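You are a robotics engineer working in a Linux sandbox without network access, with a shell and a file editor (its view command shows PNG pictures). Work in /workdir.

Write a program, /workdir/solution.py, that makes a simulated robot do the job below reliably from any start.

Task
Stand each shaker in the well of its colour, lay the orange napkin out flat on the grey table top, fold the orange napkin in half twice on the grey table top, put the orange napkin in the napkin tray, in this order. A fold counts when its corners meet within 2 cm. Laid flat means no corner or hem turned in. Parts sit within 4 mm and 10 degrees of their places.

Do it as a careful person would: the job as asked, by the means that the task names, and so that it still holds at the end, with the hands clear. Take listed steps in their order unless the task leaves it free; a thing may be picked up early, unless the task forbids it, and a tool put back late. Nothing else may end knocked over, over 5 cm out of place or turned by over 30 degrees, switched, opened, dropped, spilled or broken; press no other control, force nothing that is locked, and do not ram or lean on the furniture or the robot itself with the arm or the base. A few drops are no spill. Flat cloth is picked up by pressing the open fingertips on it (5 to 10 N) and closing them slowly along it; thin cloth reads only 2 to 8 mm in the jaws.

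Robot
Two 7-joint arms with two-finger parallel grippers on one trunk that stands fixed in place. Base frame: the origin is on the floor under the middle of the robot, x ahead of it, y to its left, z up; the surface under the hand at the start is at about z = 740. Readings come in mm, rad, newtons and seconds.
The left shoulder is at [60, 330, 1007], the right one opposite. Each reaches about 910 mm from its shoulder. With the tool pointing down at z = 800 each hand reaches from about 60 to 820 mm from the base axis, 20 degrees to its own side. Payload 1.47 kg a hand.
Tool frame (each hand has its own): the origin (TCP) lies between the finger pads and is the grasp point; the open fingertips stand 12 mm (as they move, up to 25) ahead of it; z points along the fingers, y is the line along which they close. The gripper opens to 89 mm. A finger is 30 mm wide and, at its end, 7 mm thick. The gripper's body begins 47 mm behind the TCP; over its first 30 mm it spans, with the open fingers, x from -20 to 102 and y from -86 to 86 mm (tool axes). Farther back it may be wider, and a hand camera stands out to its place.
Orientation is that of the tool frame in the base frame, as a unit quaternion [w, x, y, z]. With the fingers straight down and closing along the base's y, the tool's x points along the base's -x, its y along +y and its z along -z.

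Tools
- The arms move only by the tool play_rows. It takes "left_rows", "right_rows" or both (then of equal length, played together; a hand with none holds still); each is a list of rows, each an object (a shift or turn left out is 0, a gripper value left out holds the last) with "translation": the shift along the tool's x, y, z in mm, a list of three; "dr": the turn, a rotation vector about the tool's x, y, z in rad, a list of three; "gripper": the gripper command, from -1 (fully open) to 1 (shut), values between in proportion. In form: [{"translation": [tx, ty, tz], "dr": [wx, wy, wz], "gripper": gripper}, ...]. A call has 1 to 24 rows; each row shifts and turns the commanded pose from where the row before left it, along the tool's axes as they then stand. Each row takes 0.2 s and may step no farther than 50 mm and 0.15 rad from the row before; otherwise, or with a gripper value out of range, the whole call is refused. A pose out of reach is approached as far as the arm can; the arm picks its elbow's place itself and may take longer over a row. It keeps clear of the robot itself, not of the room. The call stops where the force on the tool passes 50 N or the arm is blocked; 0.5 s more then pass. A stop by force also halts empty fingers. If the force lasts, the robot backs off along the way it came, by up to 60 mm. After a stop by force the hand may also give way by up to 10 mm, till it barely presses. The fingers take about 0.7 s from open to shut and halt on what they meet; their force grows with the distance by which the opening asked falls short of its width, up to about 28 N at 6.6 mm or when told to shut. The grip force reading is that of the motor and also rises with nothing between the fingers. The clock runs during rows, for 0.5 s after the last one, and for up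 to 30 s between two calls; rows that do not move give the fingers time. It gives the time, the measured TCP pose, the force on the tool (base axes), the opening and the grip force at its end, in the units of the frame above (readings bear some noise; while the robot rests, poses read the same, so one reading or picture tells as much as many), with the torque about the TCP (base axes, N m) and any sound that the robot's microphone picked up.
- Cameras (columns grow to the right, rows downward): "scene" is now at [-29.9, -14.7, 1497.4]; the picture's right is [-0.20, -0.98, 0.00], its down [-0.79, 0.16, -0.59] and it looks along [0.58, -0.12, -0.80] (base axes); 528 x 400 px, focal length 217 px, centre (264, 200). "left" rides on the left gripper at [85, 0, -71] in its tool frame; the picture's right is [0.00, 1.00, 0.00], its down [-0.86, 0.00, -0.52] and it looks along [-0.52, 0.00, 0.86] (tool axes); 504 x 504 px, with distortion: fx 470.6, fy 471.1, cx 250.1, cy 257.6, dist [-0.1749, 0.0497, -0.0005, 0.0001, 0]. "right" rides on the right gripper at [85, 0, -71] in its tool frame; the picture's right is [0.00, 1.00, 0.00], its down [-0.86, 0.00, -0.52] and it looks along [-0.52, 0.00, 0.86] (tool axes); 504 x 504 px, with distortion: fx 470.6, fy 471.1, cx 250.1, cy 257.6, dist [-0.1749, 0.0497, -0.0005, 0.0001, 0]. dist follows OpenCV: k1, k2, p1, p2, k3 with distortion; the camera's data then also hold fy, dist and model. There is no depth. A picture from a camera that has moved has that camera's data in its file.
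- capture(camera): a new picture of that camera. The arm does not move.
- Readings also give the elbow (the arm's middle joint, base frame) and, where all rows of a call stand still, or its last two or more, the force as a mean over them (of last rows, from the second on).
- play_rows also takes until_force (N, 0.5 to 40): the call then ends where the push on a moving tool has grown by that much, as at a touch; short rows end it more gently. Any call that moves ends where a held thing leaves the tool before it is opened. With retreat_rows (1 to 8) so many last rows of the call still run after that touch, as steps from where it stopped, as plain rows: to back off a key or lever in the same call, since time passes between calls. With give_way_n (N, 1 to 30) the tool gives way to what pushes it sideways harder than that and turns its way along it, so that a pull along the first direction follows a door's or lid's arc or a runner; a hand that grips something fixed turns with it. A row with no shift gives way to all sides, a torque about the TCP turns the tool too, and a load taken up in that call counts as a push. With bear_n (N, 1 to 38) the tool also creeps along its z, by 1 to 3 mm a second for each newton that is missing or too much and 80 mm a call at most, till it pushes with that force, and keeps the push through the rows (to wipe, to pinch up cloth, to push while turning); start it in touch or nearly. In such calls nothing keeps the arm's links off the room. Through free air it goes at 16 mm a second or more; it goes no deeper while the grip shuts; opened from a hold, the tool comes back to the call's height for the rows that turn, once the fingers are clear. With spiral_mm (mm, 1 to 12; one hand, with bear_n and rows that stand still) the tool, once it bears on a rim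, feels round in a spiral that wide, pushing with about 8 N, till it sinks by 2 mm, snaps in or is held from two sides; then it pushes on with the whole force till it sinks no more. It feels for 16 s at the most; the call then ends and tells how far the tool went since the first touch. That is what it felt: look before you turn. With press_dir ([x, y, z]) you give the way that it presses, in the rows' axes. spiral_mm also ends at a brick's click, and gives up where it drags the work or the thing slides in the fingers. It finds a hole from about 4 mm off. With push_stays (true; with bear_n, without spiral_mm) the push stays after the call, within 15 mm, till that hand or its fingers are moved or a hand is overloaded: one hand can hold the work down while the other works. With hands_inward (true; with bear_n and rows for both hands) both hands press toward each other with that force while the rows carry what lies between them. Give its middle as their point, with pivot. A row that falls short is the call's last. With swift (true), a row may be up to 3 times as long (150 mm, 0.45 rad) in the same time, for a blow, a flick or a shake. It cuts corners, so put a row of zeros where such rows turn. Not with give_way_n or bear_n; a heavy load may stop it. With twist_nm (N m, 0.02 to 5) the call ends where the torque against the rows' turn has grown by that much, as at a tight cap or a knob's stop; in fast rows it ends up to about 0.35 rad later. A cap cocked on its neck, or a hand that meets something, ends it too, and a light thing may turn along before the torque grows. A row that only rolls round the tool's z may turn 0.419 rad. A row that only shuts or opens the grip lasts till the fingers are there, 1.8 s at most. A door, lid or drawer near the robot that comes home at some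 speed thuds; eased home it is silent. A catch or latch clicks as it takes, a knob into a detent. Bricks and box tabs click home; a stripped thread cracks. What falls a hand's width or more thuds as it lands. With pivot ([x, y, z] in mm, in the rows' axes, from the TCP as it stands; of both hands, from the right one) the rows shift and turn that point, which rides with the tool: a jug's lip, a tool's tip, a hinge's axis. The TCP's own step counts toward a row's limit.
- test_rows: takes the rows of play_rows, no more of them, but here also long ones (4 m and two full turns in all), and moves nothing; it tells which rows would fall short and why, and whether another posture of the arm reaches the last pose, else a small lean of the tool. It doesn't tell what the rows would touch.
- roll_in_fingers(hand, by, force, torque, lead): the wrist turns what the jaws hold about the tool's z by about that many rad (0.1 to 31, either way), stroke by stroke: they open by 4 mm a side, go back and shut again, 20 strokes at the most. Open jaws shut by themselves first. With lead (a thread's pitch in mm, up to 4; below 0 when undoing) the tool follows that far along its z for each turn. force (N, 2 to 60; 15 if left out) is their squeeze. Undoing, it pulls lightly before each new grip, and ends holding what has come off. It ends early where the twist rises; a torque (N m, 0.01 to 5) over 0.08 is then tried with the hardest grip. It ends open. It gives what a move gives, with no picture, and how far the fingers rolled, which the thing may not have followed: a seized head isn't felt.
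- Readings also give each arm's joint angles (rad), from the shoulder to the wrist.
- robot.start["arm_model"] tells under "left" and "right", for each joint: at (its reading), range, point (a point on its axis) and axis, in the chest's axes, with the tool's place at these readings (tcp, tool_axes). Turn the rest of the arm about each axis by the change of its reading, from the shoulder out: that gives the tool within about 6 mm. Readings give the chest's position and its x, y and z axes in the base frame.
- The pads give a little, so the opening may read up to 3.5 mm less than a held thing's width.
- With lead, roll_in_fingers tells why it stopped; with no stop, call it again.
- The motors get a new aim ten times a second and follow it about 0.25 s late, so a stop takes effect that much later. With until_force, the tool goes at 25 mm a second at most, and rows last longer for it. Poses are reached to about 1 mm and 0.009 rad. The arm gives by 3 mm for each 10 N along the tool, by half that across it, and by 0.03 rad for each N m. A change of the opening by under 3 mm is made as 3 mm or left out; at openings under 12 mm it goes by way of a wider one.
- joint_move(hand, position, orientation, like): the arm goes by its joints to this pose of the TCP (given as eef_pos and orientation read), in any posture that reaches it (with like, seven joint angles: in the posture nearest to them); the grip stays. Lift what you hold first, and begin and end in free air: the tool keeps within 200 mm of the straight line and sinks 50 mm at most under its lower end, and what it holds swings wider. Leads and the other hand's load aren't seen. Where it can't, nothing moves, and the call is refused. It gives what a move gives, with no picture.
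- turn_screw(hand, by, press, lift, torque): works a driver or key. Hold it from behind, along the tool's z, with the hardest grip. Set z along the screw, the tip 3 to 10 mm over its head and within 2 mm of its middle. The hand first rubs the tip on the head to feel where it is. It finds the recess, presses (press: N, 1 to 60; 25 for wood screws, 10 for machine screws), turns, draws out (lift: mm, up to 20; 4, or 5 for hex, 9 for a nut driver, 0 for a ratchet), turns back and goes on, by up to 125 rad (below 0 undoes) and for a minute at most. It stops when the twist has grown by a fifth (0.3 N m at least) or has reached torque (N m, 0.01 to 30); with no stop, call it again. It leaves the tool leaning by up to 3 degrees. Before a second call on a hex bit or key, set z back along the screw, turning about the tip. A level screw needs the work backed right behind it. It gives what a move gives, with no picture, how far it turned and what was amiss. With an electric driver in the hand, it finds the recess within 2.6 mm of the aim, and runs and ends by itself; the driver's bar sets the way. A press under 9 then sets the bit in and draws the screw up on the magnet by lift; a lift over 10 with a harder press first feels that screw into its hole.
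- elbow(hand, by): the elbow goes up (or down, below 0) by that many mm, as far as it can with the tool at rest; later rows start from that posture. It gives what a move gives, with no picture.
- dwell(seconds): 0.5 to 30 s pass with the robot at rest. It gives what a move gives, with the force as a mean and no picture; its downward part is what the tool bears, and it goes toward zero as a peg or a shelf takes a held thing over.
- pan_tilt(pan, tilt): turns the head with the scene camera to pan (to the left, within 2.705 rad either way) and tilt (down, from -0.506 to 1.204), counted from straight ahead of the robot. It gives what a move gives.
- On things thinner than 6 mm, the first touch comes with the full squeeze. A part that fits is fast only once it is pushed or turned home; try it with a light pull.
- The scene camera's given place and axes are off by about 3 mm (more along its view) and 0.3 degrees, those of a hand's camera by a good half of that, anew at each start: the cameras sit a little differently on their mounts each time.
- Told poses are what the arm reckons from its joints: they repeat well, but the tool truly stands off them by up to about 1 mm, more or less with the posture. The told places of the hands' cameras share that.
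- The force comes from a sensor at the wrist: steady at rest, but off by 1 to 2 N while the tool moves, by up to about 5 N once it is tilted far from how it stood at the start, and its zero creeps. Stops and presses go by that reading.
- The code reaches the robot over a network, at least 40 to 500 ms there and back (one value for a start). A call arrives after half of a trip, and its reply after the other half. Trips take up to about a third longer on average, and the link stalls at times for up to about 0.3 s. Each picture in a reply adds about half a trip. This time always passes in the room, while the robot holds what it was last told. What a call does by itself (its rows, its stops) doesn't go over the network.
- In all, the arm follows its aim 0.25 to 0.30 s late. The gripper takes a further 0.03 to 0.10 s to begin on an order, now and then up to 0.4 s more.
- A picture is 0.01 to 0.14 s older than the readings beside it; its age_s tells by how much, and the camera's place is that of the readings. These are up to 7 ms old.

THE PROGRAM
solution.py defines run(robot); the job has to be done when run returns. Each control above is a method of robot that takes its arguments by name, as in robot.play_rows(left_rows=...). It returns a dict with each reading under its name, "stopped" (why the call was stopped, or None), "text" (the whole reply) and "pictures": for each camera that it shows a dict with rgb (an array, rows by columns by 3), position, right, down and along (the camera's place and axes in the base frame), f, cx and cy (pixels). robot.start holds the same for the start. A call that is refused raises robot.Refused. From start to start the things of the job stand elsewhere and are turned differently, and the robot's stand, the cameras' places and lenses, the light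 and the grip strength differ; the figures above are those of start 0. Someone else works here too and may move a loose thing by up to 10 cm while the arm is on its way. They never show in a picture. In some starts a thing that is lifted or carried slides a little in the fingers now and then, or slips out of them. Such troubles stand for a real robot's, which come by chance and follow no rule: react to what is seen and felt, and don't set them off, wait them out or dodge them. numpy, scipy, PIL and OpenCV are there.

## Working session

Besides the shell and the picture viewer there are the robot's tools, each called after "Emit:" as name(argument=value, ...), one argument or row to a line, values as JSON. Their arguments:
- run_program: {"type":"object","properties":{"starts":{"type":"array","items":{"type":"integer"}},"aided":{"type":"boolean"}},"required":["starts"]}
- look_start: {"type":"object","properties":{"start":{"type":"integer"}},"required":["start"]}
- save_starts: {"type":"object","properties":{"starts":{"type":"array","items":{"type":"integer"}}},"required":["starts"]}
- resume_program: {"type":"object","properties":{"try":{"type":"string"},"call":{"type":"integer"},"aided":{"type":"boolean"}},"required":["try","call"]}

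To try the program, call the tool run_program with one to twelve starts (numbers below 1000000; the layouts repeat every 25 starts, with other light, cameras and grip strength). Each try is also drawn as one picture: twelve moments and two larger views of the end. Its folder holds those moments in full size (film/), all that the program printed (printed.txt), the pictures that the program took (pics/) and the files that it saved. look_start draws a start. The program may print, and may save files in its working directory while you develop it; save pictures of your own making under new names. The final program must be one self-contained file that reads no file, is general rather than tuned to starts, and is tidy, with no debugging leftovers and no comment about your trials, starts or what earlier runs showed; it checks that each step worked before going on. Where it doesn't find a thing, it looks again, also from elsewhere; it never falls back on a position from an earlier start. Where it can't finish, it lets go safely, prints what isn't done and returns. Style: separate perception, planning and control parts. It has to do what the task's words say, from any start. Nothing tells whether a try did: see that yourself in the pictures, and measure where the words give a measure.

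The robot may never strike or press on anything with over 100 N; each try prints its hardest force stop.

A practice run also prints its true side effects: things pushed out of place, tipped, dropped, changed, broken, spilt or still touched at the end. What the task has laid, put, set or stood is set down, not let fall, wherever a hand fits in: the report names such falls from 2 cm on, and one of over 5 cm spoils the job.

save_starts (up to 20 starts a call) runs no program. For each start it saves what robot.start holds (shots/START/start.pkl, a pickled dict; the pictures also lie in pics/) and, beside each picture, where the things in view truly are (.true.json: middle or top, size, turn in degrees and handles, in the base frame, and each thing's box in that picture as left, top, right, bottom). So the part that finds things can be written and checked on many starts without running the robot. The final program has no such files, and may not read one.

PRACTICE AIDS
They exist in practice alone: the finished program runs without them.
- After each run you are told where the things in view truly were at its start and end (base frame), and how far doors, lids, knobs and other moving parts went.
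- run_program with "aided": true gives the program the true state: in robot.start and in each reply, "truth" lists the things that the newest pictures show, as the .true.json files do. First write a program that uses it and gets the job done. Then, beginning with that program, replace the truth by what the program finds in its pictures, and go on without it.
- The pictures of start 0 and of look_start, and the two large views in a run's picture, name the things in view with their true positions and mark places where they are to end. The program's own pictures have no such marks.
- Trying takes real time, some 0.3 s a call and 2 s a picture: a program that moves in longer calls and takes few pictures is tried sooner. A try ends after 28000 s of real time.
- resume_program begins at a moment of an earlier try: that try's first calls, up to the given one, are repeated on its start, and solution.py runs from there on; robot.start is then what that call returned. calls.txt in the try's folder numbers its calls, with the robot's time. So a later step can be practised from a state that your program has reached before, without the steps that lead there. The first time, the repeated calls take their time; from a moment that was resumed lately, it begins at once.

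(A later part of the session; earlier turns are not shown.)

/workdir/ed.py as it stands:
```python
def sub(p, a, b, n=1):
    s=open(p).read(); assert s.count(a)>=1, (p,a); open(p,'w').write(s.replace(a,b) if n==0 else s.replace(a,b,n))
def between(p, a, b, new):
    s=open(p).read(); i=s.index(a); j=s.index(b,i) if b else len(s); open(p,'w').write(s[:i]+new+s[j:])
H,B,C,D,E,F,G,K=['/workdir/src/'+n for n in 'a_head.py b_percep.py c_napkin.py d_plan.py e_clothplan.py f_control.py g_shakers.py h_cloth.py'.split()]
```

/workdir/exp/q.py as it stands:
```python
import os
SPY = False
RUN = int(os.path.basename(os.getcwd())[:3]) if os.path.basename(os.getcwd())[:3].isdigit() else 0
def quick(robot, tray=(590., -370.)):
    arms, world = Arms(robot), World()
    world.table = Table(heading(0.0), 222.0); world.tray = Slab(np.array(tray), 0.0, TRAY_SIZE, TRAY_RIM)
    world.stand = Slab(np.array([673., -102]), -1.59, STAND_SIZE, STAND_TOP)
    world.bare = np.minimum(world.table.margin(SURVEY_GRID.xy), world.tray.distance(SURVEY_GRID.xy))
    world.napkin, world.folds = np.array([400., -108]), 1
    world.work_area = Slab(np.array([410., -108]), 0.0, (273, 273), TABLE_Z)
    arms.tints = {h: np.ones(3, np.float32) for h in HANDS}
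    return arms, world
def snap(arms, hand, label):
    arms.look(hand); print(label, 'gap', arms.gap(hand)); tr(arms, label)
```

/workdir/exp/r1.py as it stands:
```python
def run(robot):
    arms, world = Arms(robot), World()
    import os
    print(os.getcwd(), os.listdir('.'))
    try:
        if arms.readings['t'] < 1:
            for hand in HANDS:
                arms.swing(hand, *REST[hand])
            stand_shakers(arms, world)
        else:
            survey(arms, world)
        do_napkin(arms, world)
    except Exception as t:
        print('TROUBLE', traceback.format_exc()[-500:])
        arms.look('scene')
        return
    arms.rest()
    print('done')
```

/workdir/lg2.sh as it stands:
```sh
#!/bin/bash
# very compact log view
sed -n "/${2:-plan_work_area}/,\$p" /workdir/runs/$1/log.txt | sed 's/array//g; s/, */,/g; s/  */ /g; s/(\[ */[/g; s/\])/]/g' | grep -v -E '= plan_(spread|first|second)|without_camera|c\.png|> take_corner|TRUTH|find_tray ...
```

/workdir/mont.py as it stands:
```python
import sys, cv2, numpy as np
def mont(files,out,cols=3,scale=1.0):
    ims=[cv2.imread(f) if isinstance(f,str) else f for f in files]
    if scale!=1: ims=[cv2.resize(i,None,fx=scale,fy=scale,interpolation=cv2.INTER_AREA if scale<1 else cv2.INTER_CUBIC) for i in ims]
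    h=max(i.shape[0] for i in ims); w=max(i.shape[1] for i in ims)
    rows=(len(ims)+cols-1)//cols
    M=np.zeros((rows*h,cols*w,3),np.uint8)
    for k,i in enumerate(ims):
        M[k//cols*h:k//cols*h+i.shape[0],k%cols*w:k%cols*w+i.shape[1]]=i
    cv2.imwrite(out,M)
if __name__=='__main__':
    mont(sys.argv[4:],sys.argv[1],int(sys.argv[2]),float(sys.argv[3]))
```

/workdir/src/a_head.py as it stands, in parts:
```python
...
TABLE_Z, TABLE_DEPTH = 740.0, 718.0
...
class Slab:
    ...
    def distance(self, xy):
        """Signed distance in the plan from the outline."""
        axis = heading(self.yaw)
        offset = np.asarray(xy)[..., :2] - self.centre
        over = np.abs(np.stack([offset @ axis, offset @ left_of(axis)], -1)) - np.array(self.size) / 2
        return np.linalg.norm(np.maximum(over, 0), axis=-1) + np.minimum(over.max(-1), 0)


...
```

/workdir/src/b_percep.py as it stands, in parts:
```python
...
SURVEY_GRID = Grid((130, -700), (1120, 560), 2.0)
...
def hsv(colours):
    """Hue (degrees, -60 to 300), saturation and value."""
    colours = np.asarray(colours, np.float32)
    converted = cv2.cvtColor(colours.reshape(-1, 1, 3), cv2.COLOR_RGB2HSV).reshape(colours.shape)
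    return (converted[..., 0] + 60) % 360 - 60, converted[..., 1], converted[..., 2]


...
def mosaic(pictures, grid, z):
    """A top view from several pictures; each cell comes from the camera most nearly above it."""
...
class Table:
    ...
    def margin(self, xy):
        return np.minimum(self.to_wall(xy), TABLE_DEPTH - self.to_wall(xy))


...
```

View /workdir/m0.png

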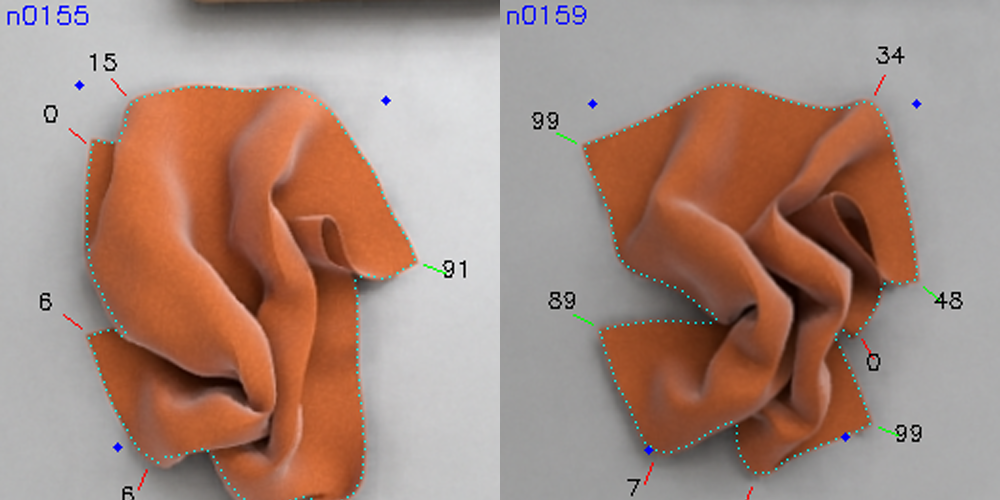

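```bash
cd /workdir && rm -f /tmp/heap_*.pkl && python3 - <<'EOF'
from ed import *
between('heaps.py',"        caps=standing_caps","        bare=(ndimage","""        taken=bare<0
        cols,seen=mosaic(pics,SURVEY_GRID,TABLE_Z); h,sa,v=hsv(cols)
        teal=ndimage.binary_dilation(ndimage.binary_opening((h>155)&(h<200)&(sa>0.25)&seen,iterations=4),iterations=3)
        taken=teal|~seen|(table.margin(SURVEY_GRID.xy)<0)|(stand.distance(SURVEY_GRID.xy)<2)|(tray.distance(SURVEY_GRID.xy)<2)
""")
EOF
time python3 heaps.py
```

```text
0 area [ 546. -132.] 0.17 heap [ 347.3 -368.7] None None
1 area [450. -92.] 0.0 heap [ 393.2 -373.4] {'left': ([299.0, -300.0], 0.92, 42.0), 'right': ([449.0, -259.0], 0.9, 59.0)} 1.0
2 area [450. -92.] 0.0 heap [ 357.4 -344.1] {'left': ([289.0, -278.0], 0.89, 30.0), 'right': ([278.0, -426.0], 1.0, 50.0)} -1.0
3 area [ 458. -108.] 0.0 heap [ 373.1 -333.9] {'left': ([271.0, -250.0], 0.93, 60.0), 'right': ([289.0, -403.0], 1.0, 52.0)} -1.0
4 area [ 450. -116.] 0.0 heap [ 351.9 -366.3] {'left': ([383.0, -260.0], 1.0, 30.0), 'right': ([395.0, -456.0], 0.9, 35.0)} 1.0
5 area [ 458. -108.] 0.0 heap [ 386.9 -343.5] {'left': ([311.0, -258.0], 0.95, 46.0), 'right': ([292.0, -420.0], 0.94, 57.0)} -1.0
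6 area [ 490. -108.] 0.0 heap [ 391.1 -370.3] {'left': ([324.0, -293.0], 0.93, 48.0), 'right': ([295.0, -441.0], 0.97, 45.0)} -1.0
7 area [450. -92.] 0.0 heap [ 355.  -354.1] {'left': ([278.0, -289.0], 0.86, 44.0), 'right': ([285.0, -433.0], 0.98, 33.0)} -1.0
8 area [ 482. -108.] 0.0 heap [ 430.2 -316.2] {'left': ([355.0, -251.0], 0.95, 41.0), 'right': ([363.0, -396.0], 0.97, 31.0)} -1.0
9 area [346.  12.] 0.0 heap [ 393.1 -364. ] {'left': ([336.0, -280.0], 0.8, 60.0), 'right': ([318.0, -432.0], 1.0, 33.0)} -1.0
10 area [ 466. -108.] 0.0 heap [ 379.9 -362.6] {'left': ([311.0, -281.0], 0.94, 49.0), 'right': ([286.0, -433.0], 0.97, 52.0)} -1.0
11 area [ 466. -108.] 0.0 heap [ 365.8 -379.4] {'left': ([317.0, -279.0], 0.92, 51.0), 'right': ([264.0, -427.0], 0.96, 47.0)} -1.0
12 area [ 402. -220.] 0.17 heap [ 371.3 -402.6] None None
13 area [450. -92.] 0.0 heap [ 333.3 -326. ] {'left': ([287.0, -251.0], 1.0, 24.0), 'right': ([247.0, -403.0], 0.98, 45.0)} -1.0
14 area [ 482. -116.] 0.0 heap [ 354.1 -382. ] {'left': ([372.0, -275.0], 1.0, 60.0), 'right': ([396.0, -487.0], 0.97, 45.0)} 1.0
15 area [ 386. -284.] 0.0 heap [ 364.3 -368.8] {'left': ([286.0, -274.0], 0.97, 36.0), 'right': ([270.0, -432.0], 1.0, 59.0)} -1.0
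16 area [ 466. -108.] 0.0 heap [ 339.2 -325.3] {'left': ([267.0, -254.0], 0.88, 59.0), 'right': ([252.0, -412.0], 0.93, 60.0)} -1.0
18 area [490.  92.] 0.0 heap [ 471.6 -136.5] {'left': ([393.0, -48.0], 0.85, 52.0), 'right': ([373.0, -212.0], 0.98, 60.0)} -1.0
19 area [ 474. -108.] 0.0 heap [ 370.2 -344.7] {'left': ([310.0, -248.0], 0.91, 47.0), 'right': ([271.0, -399.0], 0.98, 58.0)} -1.0
20 area [ 466. -108.] 0.0 heap [ 381.5 -334.6] {'left': ([407.0, -233.0], 0.96, 51.0), 'right': ([450.0, -440.0], 0.99, 60.0)} 1.0
21 area [ 490. -108.] 0.0 heap [ 366.4 -331.2] {'left': ([299.0, -273.0], 0.82, 30.0), 'right': ([287.0, -427.0], 0.95, 45.0)} -1.0
22 area [ 482. -164.] 0.0 heap [ 408.4 -388.2] None None
23 area [482.  44.] 0.0 heap [ 472.1 -202.5] {'left': ([407.0, -154.0], 0.95, 27.0), 'right': ([417.0, -290.0], 0.94, 35.0)} -1.0
real	1m9.810s
user	1m8.177s
sys	0m4.726s
```

View /workdir/m0.png

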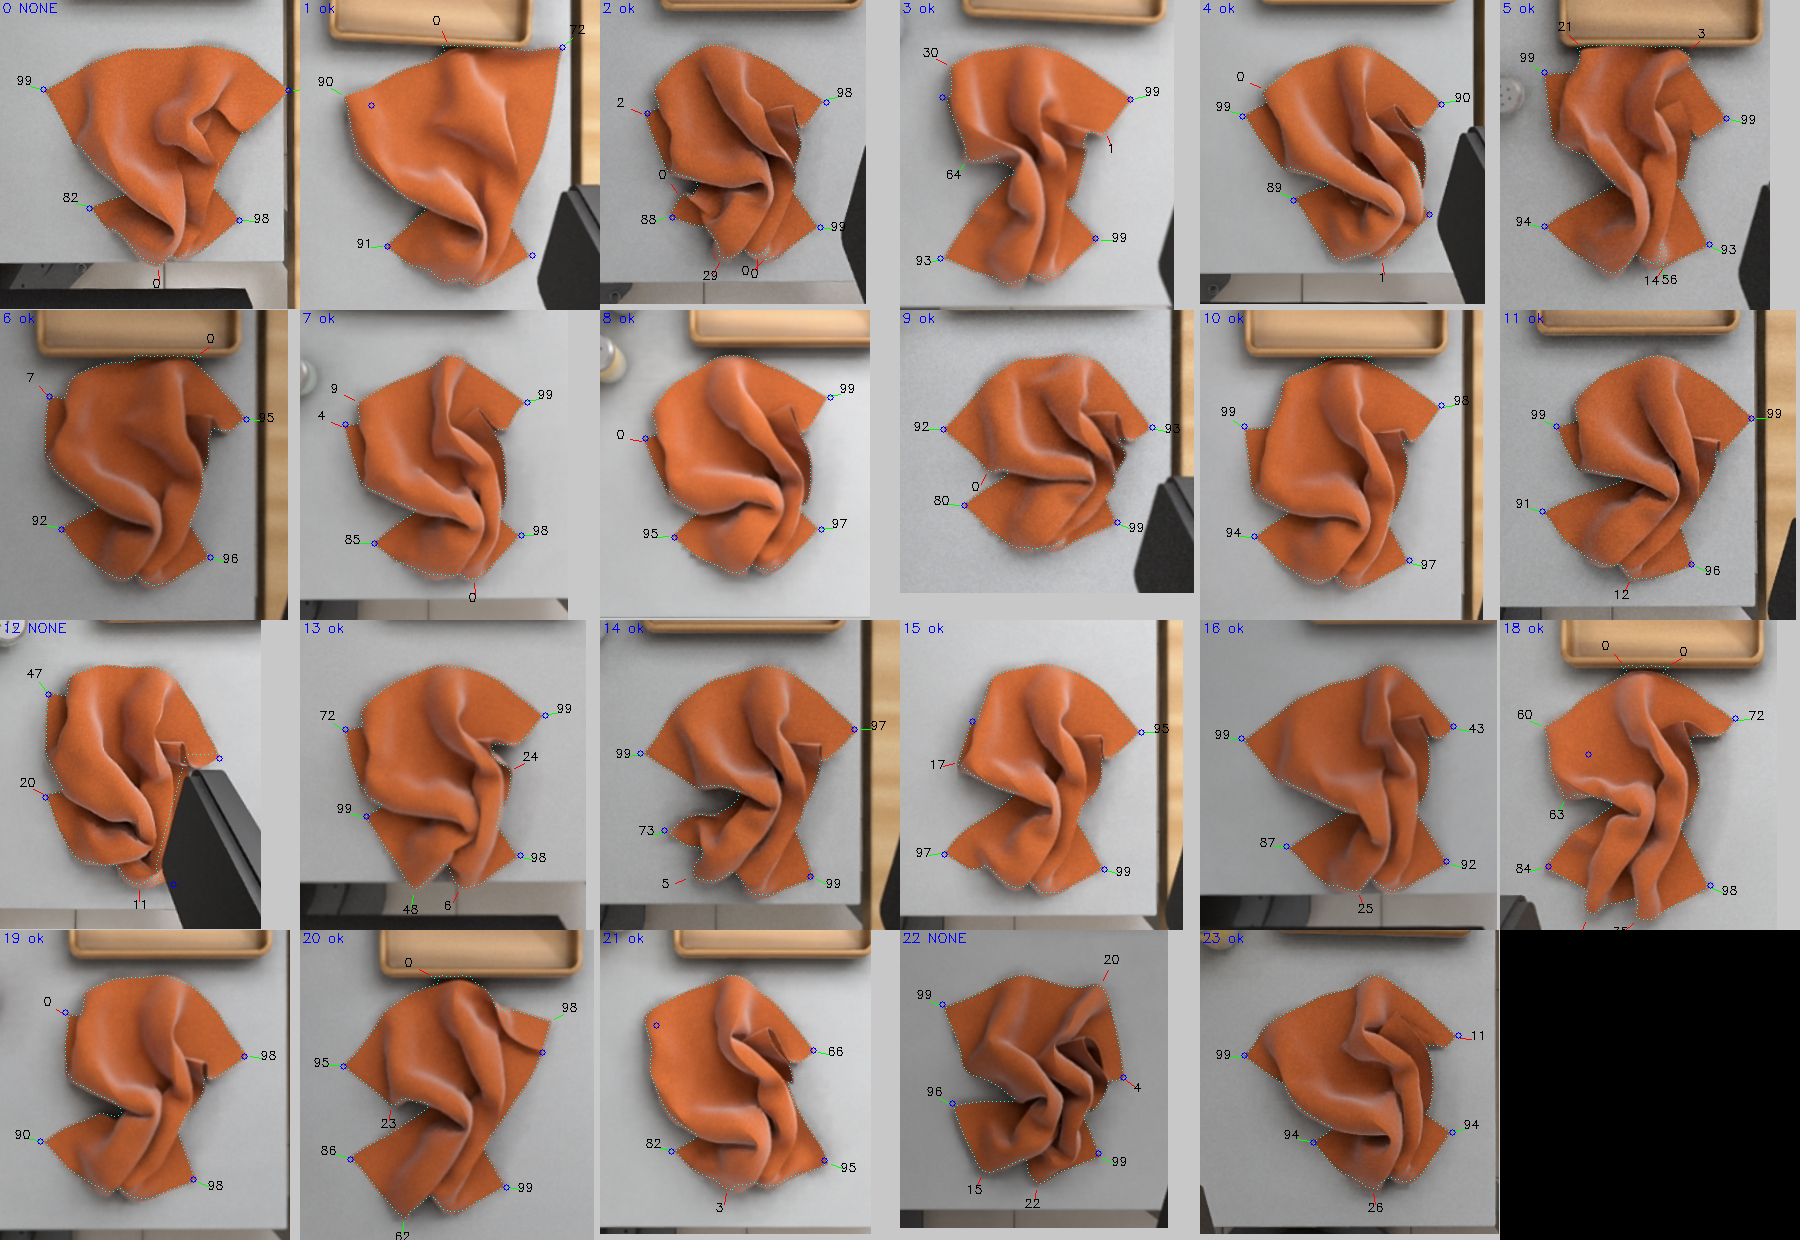

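```bash
cd /workdir && ./lg2.sh 057_start9 | grep -v " rub " | sed -E 's/ len \[[^]]*\]//; s/ rum .*//' | tr '\n' ';' | sed 's/  */ /g' | cut -c1-3000; echo; grep -E "plan_spread" runs/057_start9/log.txt | head -1 | cut -c1-400;  python3 mont.py m0.png 8 0.55 $(ls runs/057_start9/n*[0-9].png | head -16)
```

```text
 166.3 = plan_work_area Slab(centre=[394.,-44.],yaw=0.3490658503988659,size=(273.0,273.0),top=740.0); 175.3 n0175.png area 0.349 gaps [ 2.6 34.4 0.1 69.8] rag 29.3; 175.3 > hang_and_lay call 92 []; 246.4 = pull_taut 176.10131587488564; 267.1 n0267.png area 0.635 gaps [21.5 21.1 1.3 2.6] rag 15.9; 267.1 > hang_and_lay call 123 []; 312.3 = pull_taut 233.22622389503616; 334.2 n0334.png area 0.973 gaps [4.6 9.1 8.5 9.5] rag 7.6; 334.2 > smooth_corner call 151 []; 338.2 Trying again: the napkin has been moved; 338.2 > let_go call 153 []; 345.8 n0345.png area 0.974 gaps [4.3 9.2 8. 9. ] rag 7.0; 345.8 > smooth_corner call 157 []; 359.8 > smooth_corner call 163 []; 363.7 Trying again: the napkin has been moved; 363.7 > let_go call 165 []; 371.2 n0371.png area 0.971 gaps [2.8 8.4 7.6 9.9] rag 10.9; 371.2 > smooth_corner call 169 []; 371.2 Trying again: a corner of the napkin is out of reach; 371.2 > let_go call 169 []; 376.8 n0376.png area 0.970 gaps [2.8 9. 7.4 9.5] rag 7.8; 376.8 > hang_and_lay call 173 []; 421.4 = pull_taut 219.9262449141287; 443.4 n0443.png area 0.984 gaps [ 7.4 9.1 5.8 14.2] rag 13.3; 443.4 > smooth_corner call 201 []; 457.3 > smooth_corner call 207 []; 461.3 Trying again: the napkin has been moved; 461.3 > let_go call 209 []; 486.2 n0486.png area 0.989 gaps [ 0.5 9.7 6.2 12. ] rag 10.6; 486.2 > smooth_corner call 220 []; 490.4 Trying again: the napkin has been moved; 490.4 > let_go call 222 []; 515.5 n0515.png area 0.989 gaps [ 0.5 9.9 6.6 11.6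] rag 13.6; 515.5 > smooth_corner call 233 []; 519.6 Trying again: the napkin has been moved; 519.6 > let_go call 235 []; 527.1 n0527.png area 0.989 gaps [ 0.9 9.4 6. 11.6] rag 10.7; 527.1 > hang_and_lay call 239 []; 575.9 = pull_taut 214.3284623612377; 599.2 n0599.png area 0.981 gaps [ 9.3 8.5 6. 15.7] rag 12.4; 599.2 > smooth_corner call 266 []; 613.1 > smooth_corner call 272 []; 617.1 Trying again: the napkin has been moved; 617.1 > let_go call 274 []; 644.2 n0644.png area 0.978 gaps [ 4.4 8.3 6.8 10.5] rag 7.7; 644.2 > smooth_corner call 285 []; 648.3 Trying again: the napkin has been moved; 648.3 > let_go call 287 []; 655.8 n0655.png area 0.978 gaps [4.4 8.6 6.8 9.6] rag 8.4; 655.8 > smooth_corner call 291 []; 659.9 Trying again: the napkin has been moved; 659.9 > let_go call 293 []; 667.4 n0667.png area 0.978 gaps [4.1 9. 6.3 9.9] rag 9.9; 667.4 > draw_out call 297 []; 698.1 > let_go call 307 []; 710.8 n0710.png area 0.451 gaps [24.9 22.5 25. 50.4] rag 32.9; 710.8 > draw_out call 314 []; 737.4 > let_go call 323 []; 748.6 n0748.png area 0.450 gaps [ 13.4 120.7 5.9 47.7] rag 34.7; 748.6 > draw_out call 330 []; 776.5 > let_go call 339 []; 783.9 TROUBLE Traceback (most recent call last):; File "solution.py",line 2202,in run; do_napkin(arms,world); ~~~~~~~~~^^^^^^^^^^^^^; File "solution.py",line 2097,in do_napkin; raise Trouble("the napkin does not get folded and into the tray");<run_path>.Trouble: the napkin does not get folded and into the tray;;

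 175.3 = plan_spread Spread(corners={'left': Corner(tip=array([ 336.4, -281. ]), outward=array([0.1, 1. ]), quality=0.9166727731907581, along=611, bared=60.0), 'right': Corner(tip=array([ 317.9, -431.9]), outward=array([-0.4, -0.9]), quality=0.9764886201878935, along=67, bared=43.0)}, yaws={'left': -0.06649156077197471, 'right': -0.3859250771315139}, laid_yaws={'left': 1.1344640137963244, 'right':
```

View /workdir/m0.png

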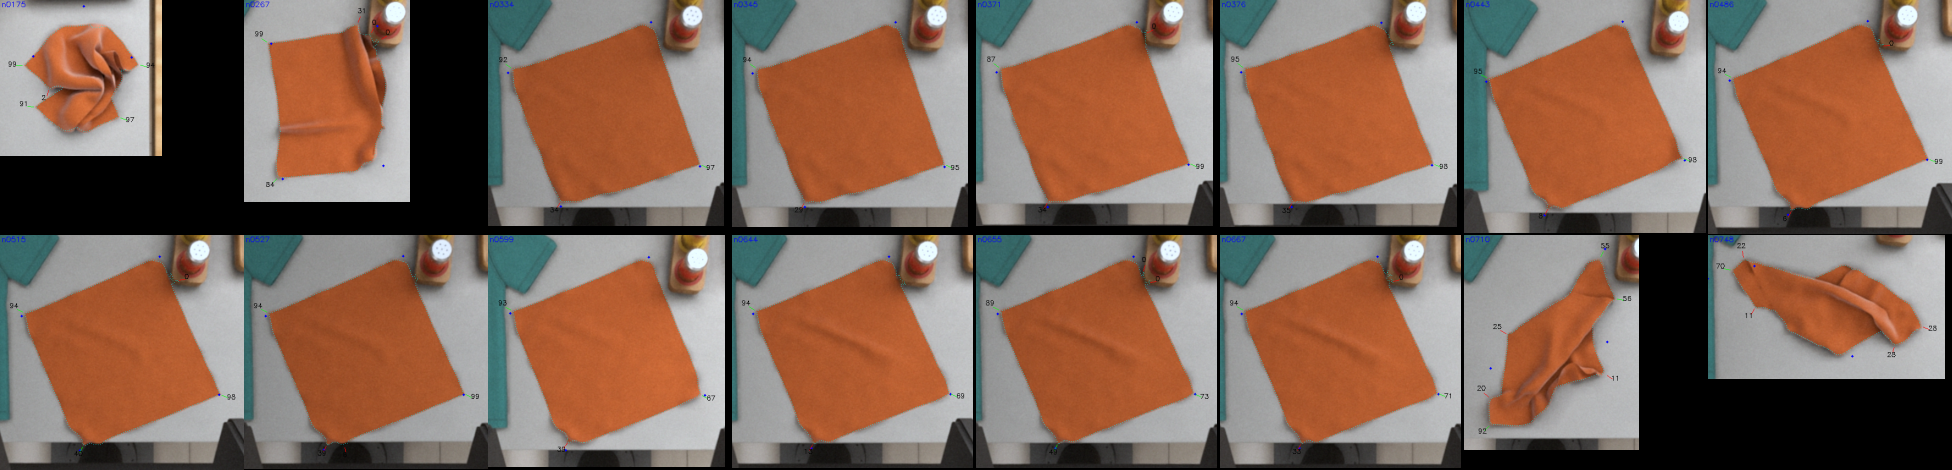

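```bash
cd /workdir; wc -l src/*.py exp/dbg.py exp/r1.py exp/q.py exp/e64.py; cat src/a_head.py src/c_napkin.py
```

```text
   223 src/a_head.py
   345 src/b_percep.py
   173 src/c_napkin.py
   282 src/d_plan.py
   325 src/e_clothplan.py
   206 src/f_control.py
   239 src/g_shakers.py
   305 src/h_cloth.py
   112 src/lib0.py
    93 exp/dbg.py
    18 exp/r1.py
    14 exp/q.py
    37 exp/e64.py
  2372 total
"""Stand the shakers in their wells, spread the napkin, fold it twice and lay it in the tray.

Lengths are in mm, angles in rad, forces in N; places are in the base frame unless named otherwise.
The file has five parts: geometry, perception, planning, control and the job's steps.
"""
import copy
import math
from dataclasses import dataclass, field, replace
from functools import lru_cache
from itertools import permutations, product, zip_longest

import cv2
import numpy as np
from scipy import ndimage
from scipy.optimize import linear_sum_assignment
from scipy.spatial import KDTree
from scipy.spatial.transform import Rotation

HANDS = ("left", "right")
TABLE_Z, TABLE_DEPTH = 740.0, 718.0

COLOURS = ("red", "yellow", "green", "black", "blue")   # the wells' order along the stand
SHAKER_RADIUS, SHAKER_HEIGHT = 18.0, 64.0
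CAP_HOLE_CIRCLE = 8.0                                   # radius on which six of a cap's seven holes lie
FILLING_SIZE, FILLING_OFFSET = (50.0, 34.0), 5.0        # the filling's middle lies this far toward the foot
STAND_SIZE = (288.0, 60.0)
STAND_TOP = TABLE_Z + 22.0
WELL_PITCH, WELL_RADIUS, RING_RADIUS = 56.0, 19.0, 25.3
WELL_FLOOR = TABLE_Z + 8.0
TRAY_SIZE, TRAY_WALL = (196.0, 196.0), 8.0
TRAY_RIM, TRAY_FLOOR = TABLE_Z + 24.0, TABLE_Z + 5.0
NAPKIN_SIDE = 273.0

FULL_GAP = 89.0
CAMERA_IN_TOOL = np.array([85.0, 0.0, -71.0])
CAMERA_PITCH = 0.546                                    # at this tilt of the tool its camera looks straight down
UP = np.array([0.0, 0.0, 1.0])


class Trouble(Exception):
    """A step did not work out as planned."""


# ======================================================================================================
# Geometry
# ======================================================================================================

def norm(v):
    return float(np.linalg.norm(v))


def unit(v):
    v = np.asarray(v, float)
    return v / (np.linalg.norm(v) + 1e-12)


def heading(angle):
    return np.array([math.cos(angle), math.sin(angle)])


def azimuth(v):
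    return math.atan2(v[1], v[0])


def left_of(v):
    return np.array([-v[1], v[0]])


def wrap(angle, period=2 * math.pi):
    return (angle + period / 2) % period - period / 2


def at_height(xy, z):
    """Points of the plan, given a height."""
    xy = np.asarray(xy, float)[..., :2]
    return np.concatenate([xy, np.full(xy.shape[:-1] + (1,), float(z))], axis=-1)


def turn_matrix(vector):
    return Rotation.from_rotvec(vector).as_matrix()


def turn_vector(matrix):
    return Rotation.from_matrix(matrix).as_rotvec()


def tool_frame(yaw, tilt=0.0):
    """Tool axes with the fingers down and the camera's side toward yaw; tilt swings the tips toward yaw."""
    out = at_height(heading(yaw), 0.0)
    z = out * math.sin(tilt) - UP * math.cos(tilt)
    x = out * math.cos(tilt) + UP * math.sin(tilt)
    return np.column_stack([x, np.cross(z, x), z])


def leaned(frame, toward, angle):
    """The frame with the tool's back end leaned toward a direction of the plan."""
    return turn_matrix(angle * at_height(left_of(unit(toward)), 0.0)) @ frame


def closing_yaw(direction, near):
    """Of the two yaws at which the fingers close along this direction, the one nearest to a given yaw."""
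    return near + wrap(azimuth(direction) + math.pi / 2 - near, math.pi)


def fingertip_pose(xy, height, frame):
    """The tool pose that has the shut fingers' tips at this height over the table."""
    return at_height(xy, TABLE_Z + height) - tip_length(0.0) * frame[:, 2], frame


def camera_pose(place, yaw=0.0, tilt=CAMERA_PITCH):
    """The tool pose that brings the hand's camera to this place."""
    frame = tool_frame(yaw, tilt)
    return np.asarray(place, float) - frame @ CAMERA_IN_TOOL, frame


def tip_length(gap):
    """How far the fingertips stand ahead of the TCP; the fingers swing on links."""
    return math.sqrt(61.6 ** 2 - (gap / 2 - 6.0) ** 2) - 36.1


def gripper_boxes(gap):
    """The gripper as boxes (low corner, high corner) in the tool frame; the fingers' boxes come first."""
    tip, inner = tip_length(gap), gap / 2
    elbow_y, elbow_z = np.interp(gap, [0, 44, 89], [54, 73, 87]), np.interp(gap, [0, 44, 89], [-35, -46, -64])
    half = [((-16, inner, tip - 9), (16, inner + 7.5, tip)),
            ((-16, inner, tip - 40), (16, inner + 14.5, tip - 8)),
            ((-16, inner + 1, -50), (16, inner + 17, tip - 40)),
            ((-16, max(inner - 10, 0), -50), (16, inner + 1, tip - 50))]
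    for share in (0.33, 0.66, 1.0):
        y = inner + 17 + share * (elbow_y - inner - 17)
        z = tip - 44 + (share - 0.33) * (elbow_z - tip + 44)
        half.append(((-9, y - 16, z - 22), (9, y, z)))
    boxes = []
    for low, high in half:
        boxes += [(low, high), ((low[0], -high[1], low[2]), (high[0], -low[1], high[2]))]
    boxes += [((-26, -53, -100), (26, 53, -47)), ((-38, -50, -250), (38, 50, -100)),
              ((-58, -16, -121), (-30, 16, -79)), ((72, -14, -101), (109, 14, -64))]
    return [(np.array(low, float), np.array(high, float)) for low, high in boxes]


@dataclass
class Slab:
    """An upright box on the table, such as the stand or the tray."""
    centre: np.ndarray
    yaw: float
    size: tuple
    top: float

    def point(self, along, across=0.0):
        axis = heading(self.yaw)
        return self.centre + along * axis + across * left_of(axis)

    def outline(self):
        """Points all round its edge."""
        shares = np.linspace(-0.5, 0.5, 17)
        return np.array([self.point(*np.multiply(pair, self.size)) for share in shares for end in (-0.5, 0.5)
                         for pair in ((share, end), (end, share))])

    def moved(self, shift, turn):
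        return replace(self, centre=self.centre + shift, yaw=self.yaw + turn)

    def distance(self, xy):
        """Signed distance in the plan from the outline."""
        axis = heading(self.yaw)
        offset = np.asarray(xy)[..., :2] - self.centre
        over = np.abs(np.stack([offset @ axis, offset @ left_of(axis)], -1)) - np.array(self.size) / 2
        return np.linalg.norm(np.maximum(over, 0), axis=-1) + np.minimum(over.max(-1), 0)


@dataclass
class Quad:
    """A four-sided outline in the plan; its corners run anticlockwise, side k from corner k to corner k + 1."""
    corners: np.ndarray

    @property
    def centre(self):
        return self.corners.mean(0)

    @property
    def sides(self):
        return np.roll(self.corners, -1, 0) - self.corners

    @property
    def lengths(self):
        return np.linalg.norm(self.sides, axis=1)

    def facing(self, direction):
        """The same outline, numbered so that side 0 is the one that faces this direction."""
        first = np.argmax([-left_of(unit(side)) @ direction for side in self.sides])
        return Quad(np.roll(self.corners, -first, 0))

    def diagonal(self, k):
        """The direction in which corner k points."""
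        return unit(self.corners[k] - self.corners[k - 2])


def well_of(stand, colour):
    return stand.point((COLOURS.index(colour) - 2) * WELL_PITCH)


class Grid:
    """A raster over the plan; rows run along x and columns along y."""

    def __init__(self, low, high, step):
        self.low, self.step = np.array(low, float), float(step)
        axes = [np.arange(a, b + step / 2, step) for a, b in zip(low, high)]
        self.xy = np.stack(np.meshgrid(*axes, indexing="ij"), -1)
        self.shape = self.xy.shape[:2]

    @classmethod
    def around(cls, centre, half, step):
        return cls(np.asarray(centre)[:2] - half, np.asarray(centre)[:2] + half, step)

    def place(self, cells):
        return self.low + np.asarray(cells, float) * self.step

    def read(self, layer, xy, order=1):
        """The layer's values at points of the plan; zero outside the raster."""
        cells = (np.asarray(xy, float)[..., :2] - self.low) / self.step
        values = ndimage.map_coordinates(layer.astype(np.float32), cells.reshape(-1, 2).T, order=order)
        return values.reshape(cells.shape[:-1])


# ---- napkin ------------------------------------------------------------------------------------------

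@dataclass
class Corner:
    """A sharp tip of the napkin's outline, so many mm along that outline."""
    tip: np.ndarray
    outward: np.ndarray
    quality: float
    along: int
    bared: float        # how far both hems run straight from the tip


def orange_mask(colours):
    hue, saturation, value = hsv(colours)
    return (hue > 6) & (hue < 25) & (saturation > 0.42) & (value > 0.06)


def fit_line(points):
    """A point and the direction of the straight line through these points, strays being left out."""
    weight = np.ones(len(points))
    for scale in (8.0, 4.0, 2.0, 2.0):
        middle = np.average(points, axis=0, weights=weight)
        way = np.linalg.svd((points - middle) * np.sqrt(weight)[:, None], full_matrices=False)[2][0]
        weight = 1 / (1 + ((points - middle) @ left_of(way) / scale) ** 2)
    return middle, way


def crossing_of(first, second):
    (a, u), (b, v) = first, second
    return a + u * np.linalg.lstsq(np.column_stack([u, -v]), b - a, rcond=None)[0][0]


class Napkin:
    """The napkin as one picture shows it from above."""

    def __init__(self, picture, grid, z):
        self.grid, self.z = grid, z
        self.colours, seen = picture.top_view(grid, z)
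        mask = ndimage.binary_closing(orange_mask(self.colours) & seen, iterations=1)
        labels, count = ndimage.label(ndimage.binary_opening(mask, iterations=int(5 / grid.step)))
        sizes = np.bincount(labels.ravel())[1:] * grid.step ** 2
        if count == 0 or sizes.max() < 600:
            raise Trouble("the napkin is not in view")
        body = labels == 1 + sizes.argmax()
        self.mask = ndimage.binary_fill_holes(ndimage.binary_dilation(body, iterations=int(12 / grid.step), mask=mask))
        self.spread = self.mask.sum() * (grid.step / NAPKIN_SIDE) ** 2      # the share of it that shows
        self.centre = grid.xy[self.mask].mean(0)
        self.in_view = ndimage.minimum_filter(seen, int(12 / grid.step), mode="constant")
        self.cut_off = bool((self.mask & ~self.in_view).any())
        self.outline = self._outline()
        self.corners = self._corners()
        self.quad = self._quad()

    def _outline(self):
        """The outline, anticlockwise, with a point every mm."""
        contours, _ = cv2.findContours(self.mask.astype(np.uint8), cv2.RETR_EXTERNAL, cv2.CHAIN_APPROX_NONE)
        points = self.grid.place(max(contours, key=len)[:, 0, ::-1])
        points = ndimage.gaussian_filter1d(points, 1.0, axis=0, mode="wrap")
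        if cv2.contourArea(points.astype(np.float32), oriented=True) < 0:
            points = points[::-1]
        lengths = np.concatenate([[0], np.cumsum(np.linalg.norm(np.diff(points, axis=0), axis=1))])
        return np.column_stack([np.interp(np.arange(0, lengths[-1]), lengths, points[:, k]) for k in range(2)])

    def _corners(self):
        """Tips where two straight stretches of the outline meet; a fold is rounded and gets a low quality."""
        points = self.outline
        before, after = np.roll(points, 12, 0) - points, np.roll(points, -12, 0) - points
        opening = (np.arctan2(before[:, 1], before[:, 0]) - np.arctan2(after[:, 1], after[:, 0])) % (2 * math.pi)
        sharpest = (opening == ndimage.minimum_filter1d(opening, 21, mode="wrap")) & (opening < math.radians(132))
        corners = []
        for index in np.flatnonzero(sharpest):
            legs = [points[(index + sign * np.arange(4, 19)) % len(points)] for sign in (-1, 1)]
            lines = [(middle, way * np.sign(way @ (middle - points[index]))) for middle, way in map(fit_line, legs)]
            angle = math.acos(np.clip(lines[0][1] @ lines[1][1], -1, 1))
            tip = crossing_of(*lines)
            if math.radians(40) < angle < math.radians(135) and self.grid.read(self.in_view, tip, order=0):
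                bluntness = max(norm(tip - points[index]) * math.tan(angle / 2) - 1.5, 0)
                bend = max(np.abs((leg - middle) @ left_of(way)).max() for leg, (middle, way) in zip(legs, lines))
                quality = math.exp(-((angle - math.pi / 2) / 0.45) ** 2 - (bluntness / 1.8) ** 2 - max(bend - 0.4, 0) ** 2)
                strays = [np.abs((points[(index + sign * np.arange(4, 60)) % len(points)] - middle) @ left_of(way))
                          for sign, (middle, way) in zip((-1, 1), lines)]
                bared = 4.0 + np.argmax(np.append(np.maximum(*strays) > 5.0, True))
                corners.append(Corner(tip, -unit(lines[0][1] + lines[1][1]), quality, int(index), bared))
        return corners

    def _quad(self):
        """The four straight lines that follow the outline best, away from its corners."""
        box = cv2.boxPoints(cv2.minAreaRect(self.outline.astype(np.float32))).astype(float)
        box = Quad(box[np.argsort([azimuth(corner - box.mean(0)) for corner in box])])
        offsets = self.outline - box.corners[:, None]
        depths = np.array([offset @ left_of(unit(side)) for offset, side in zip(offsets, box.sides)])
        lines = []
        for k, side in enumerate(box.sides):
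            share = offsets[k] @ side / (side @ side)
            points = self.outline[(depths.argmin(0) == k) & (np.abs(share - 0.5) < 0.42)]
            lines.append(fit_line(points) if len(points) > 20 else (box.corners[k], unit(side)))
        return Quad(np.array([crossing_of(lines[k - 1], lines[k]) for k in range(4)]))

    def corner_gaps(self):
        """How far the cloth stays short of each corner of its quad."""
        return np.linalg.norm(self.outline - self.quad.corners[:, None], axis=-1).min(1)

    def depths(self):
        """How far each point of the outline lies inside the quad."""
        return np.min([(self.outline - corner) @ left_of(unit(side)) for corner, side in zip(self.quad.corners, self.quad.sides)], axis=0)

    def raggedness(self):
        return float(np.abs(self.depths()).max())

    def waviness(self, first, second):
        """How far the outline between two corners strays from the straight line."""
        hem = np.roll(self.outline, -first.along, 0)[:(second.along - first.along) % len(self.outline)]
        return float(np.abs((hem - first.tip) @ left_of(unit(second.tip - first.tip))).max())

    def rumpling(self):
        """The area, in square mm, over which shading shows ridges or edges inside the outline."""
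        grey = np.log(self.colours[..., 0] + 0.02)
        weight = ndimage.binary_erosion(self.mask, iterations=2).astype(np.float32)
        fine, coarse = (cv2.GaussianBlur(grey * weight, (0, 0), sigma / self.grid.step)
                        / (cv2.GaussianBlur(weight, (0, 0), sigma / self.grid.step) + 1e-6) for sigma in (1.0, 5.0))
        inside = ndimage.binary_erosion(self.mask, iterations=int(7 / self.grid.step))
        return float((inside & (np.abs(fine - coarse) > 0.05)).sum() * self.grid.step ** 2)

    def is_unmoved(self, picture):
        """Whether a later picture, which may show only a part of it, agrees with this one."""
        colours, seen = picture.top_view(self.grid, self.z)
        seen &= np.linalg.norm(self.grid.xy - picture.place[:2], axis=-1) < 220.0
        orange = ndimage.binary_closing(orange_mask(colours), iterations=2)
        differs = ndimage.binary_opening((orange != self.mask) & seen & self.in_view, iterations=int(5 / self.grid.step))
        return differs.sum() * self.grid.step ** 2 < 500.0


def corner_shift(picture, quad, numbers, z):
    """How far these corners of a quad have moved, as a close picture shows them; zero if it shows none."""
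    close = Napkin(picture, Grid.around(quad.corners[numbers].mean(0), 120, 0.8), z)
    shifts = [corner.tip - quad.corners[k] for corner in close.corners for k in numbers
              if norm(corner.tip - quad.corners[k]) < 35 and corner.outward @ quad.diagonal(k) > 0.85]
    return np.mean(shifts, axis=0) if shifts else np.zeros(2)


def find_napkin(pictures):
    """The middle of the largest orange patch on the table, or None."""
    colours, seen = mosaic(pictures, SURVEY_GRID, TABLE_Z + 10)
    labels, count = ndimage.label(ndimage.binary_opening(orange_mask(colours) & seen, iterations=6))
    if count == 0:
        return None
    return SURVEY_GRID.xy[labels == 1 + np.bincount(labels.ravel())[1:].argmax()].mean(0)


def without_camera_error(quads, yaws):
    """A quad from two views at different yaws: the error of the camera's mount turns with the yaw and drops out."""
    first, second = quads[0], quads[1].facing(-left_of(quads[0].sides[0]))
    seen = [quad.centre @ [1, 1j] for quad in (first, second)]
    turns = np.exp(1j * np.array(yaws))
    centre = (seen[0] * turns[1] - seen[1] * turns[0]) / (turns[1] - turns[0])
    return Quad((first.corners - first.centre + second.corners - second.centre) / 2 + [centre.real, centre.imag])


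def bare_table(pictures, table, slabs):
    """For each cell of the survey grid, how far it lies inside the table top that is bare but for the napkin."""
    grid = SURVEY_GRID
    colours, seen = mosaic(pictures, grid, TABLE_Z)
    colours = cv2.GaussianBlur(colours, (0, 0), 1.0)
    _, saturation, value = hsv(colours)
    grey = (saturation < 0.2) & (value > 0.35 * np.median(value[seen]))
    cloth = ndimage.binary_fill_holes(ndimage.binary_opening(orange_mask(colours), iterations=3))
    taken = ndimage.binary_opening(seen & ~grey & ~ndimage.binary_dilation(cloth, iterations=8))
    taken |= ndimage.binary_opening(~seen, iterations=12) | (table.margin(grid.xy) < 0)
    for slab in slabs:
        taken |= slab.distance(grid.xy) < 2.0
    return (ndimage.distance_transform_edt(~taken) - ndimage.distance_transform_edt(taken)) * grid.step
```

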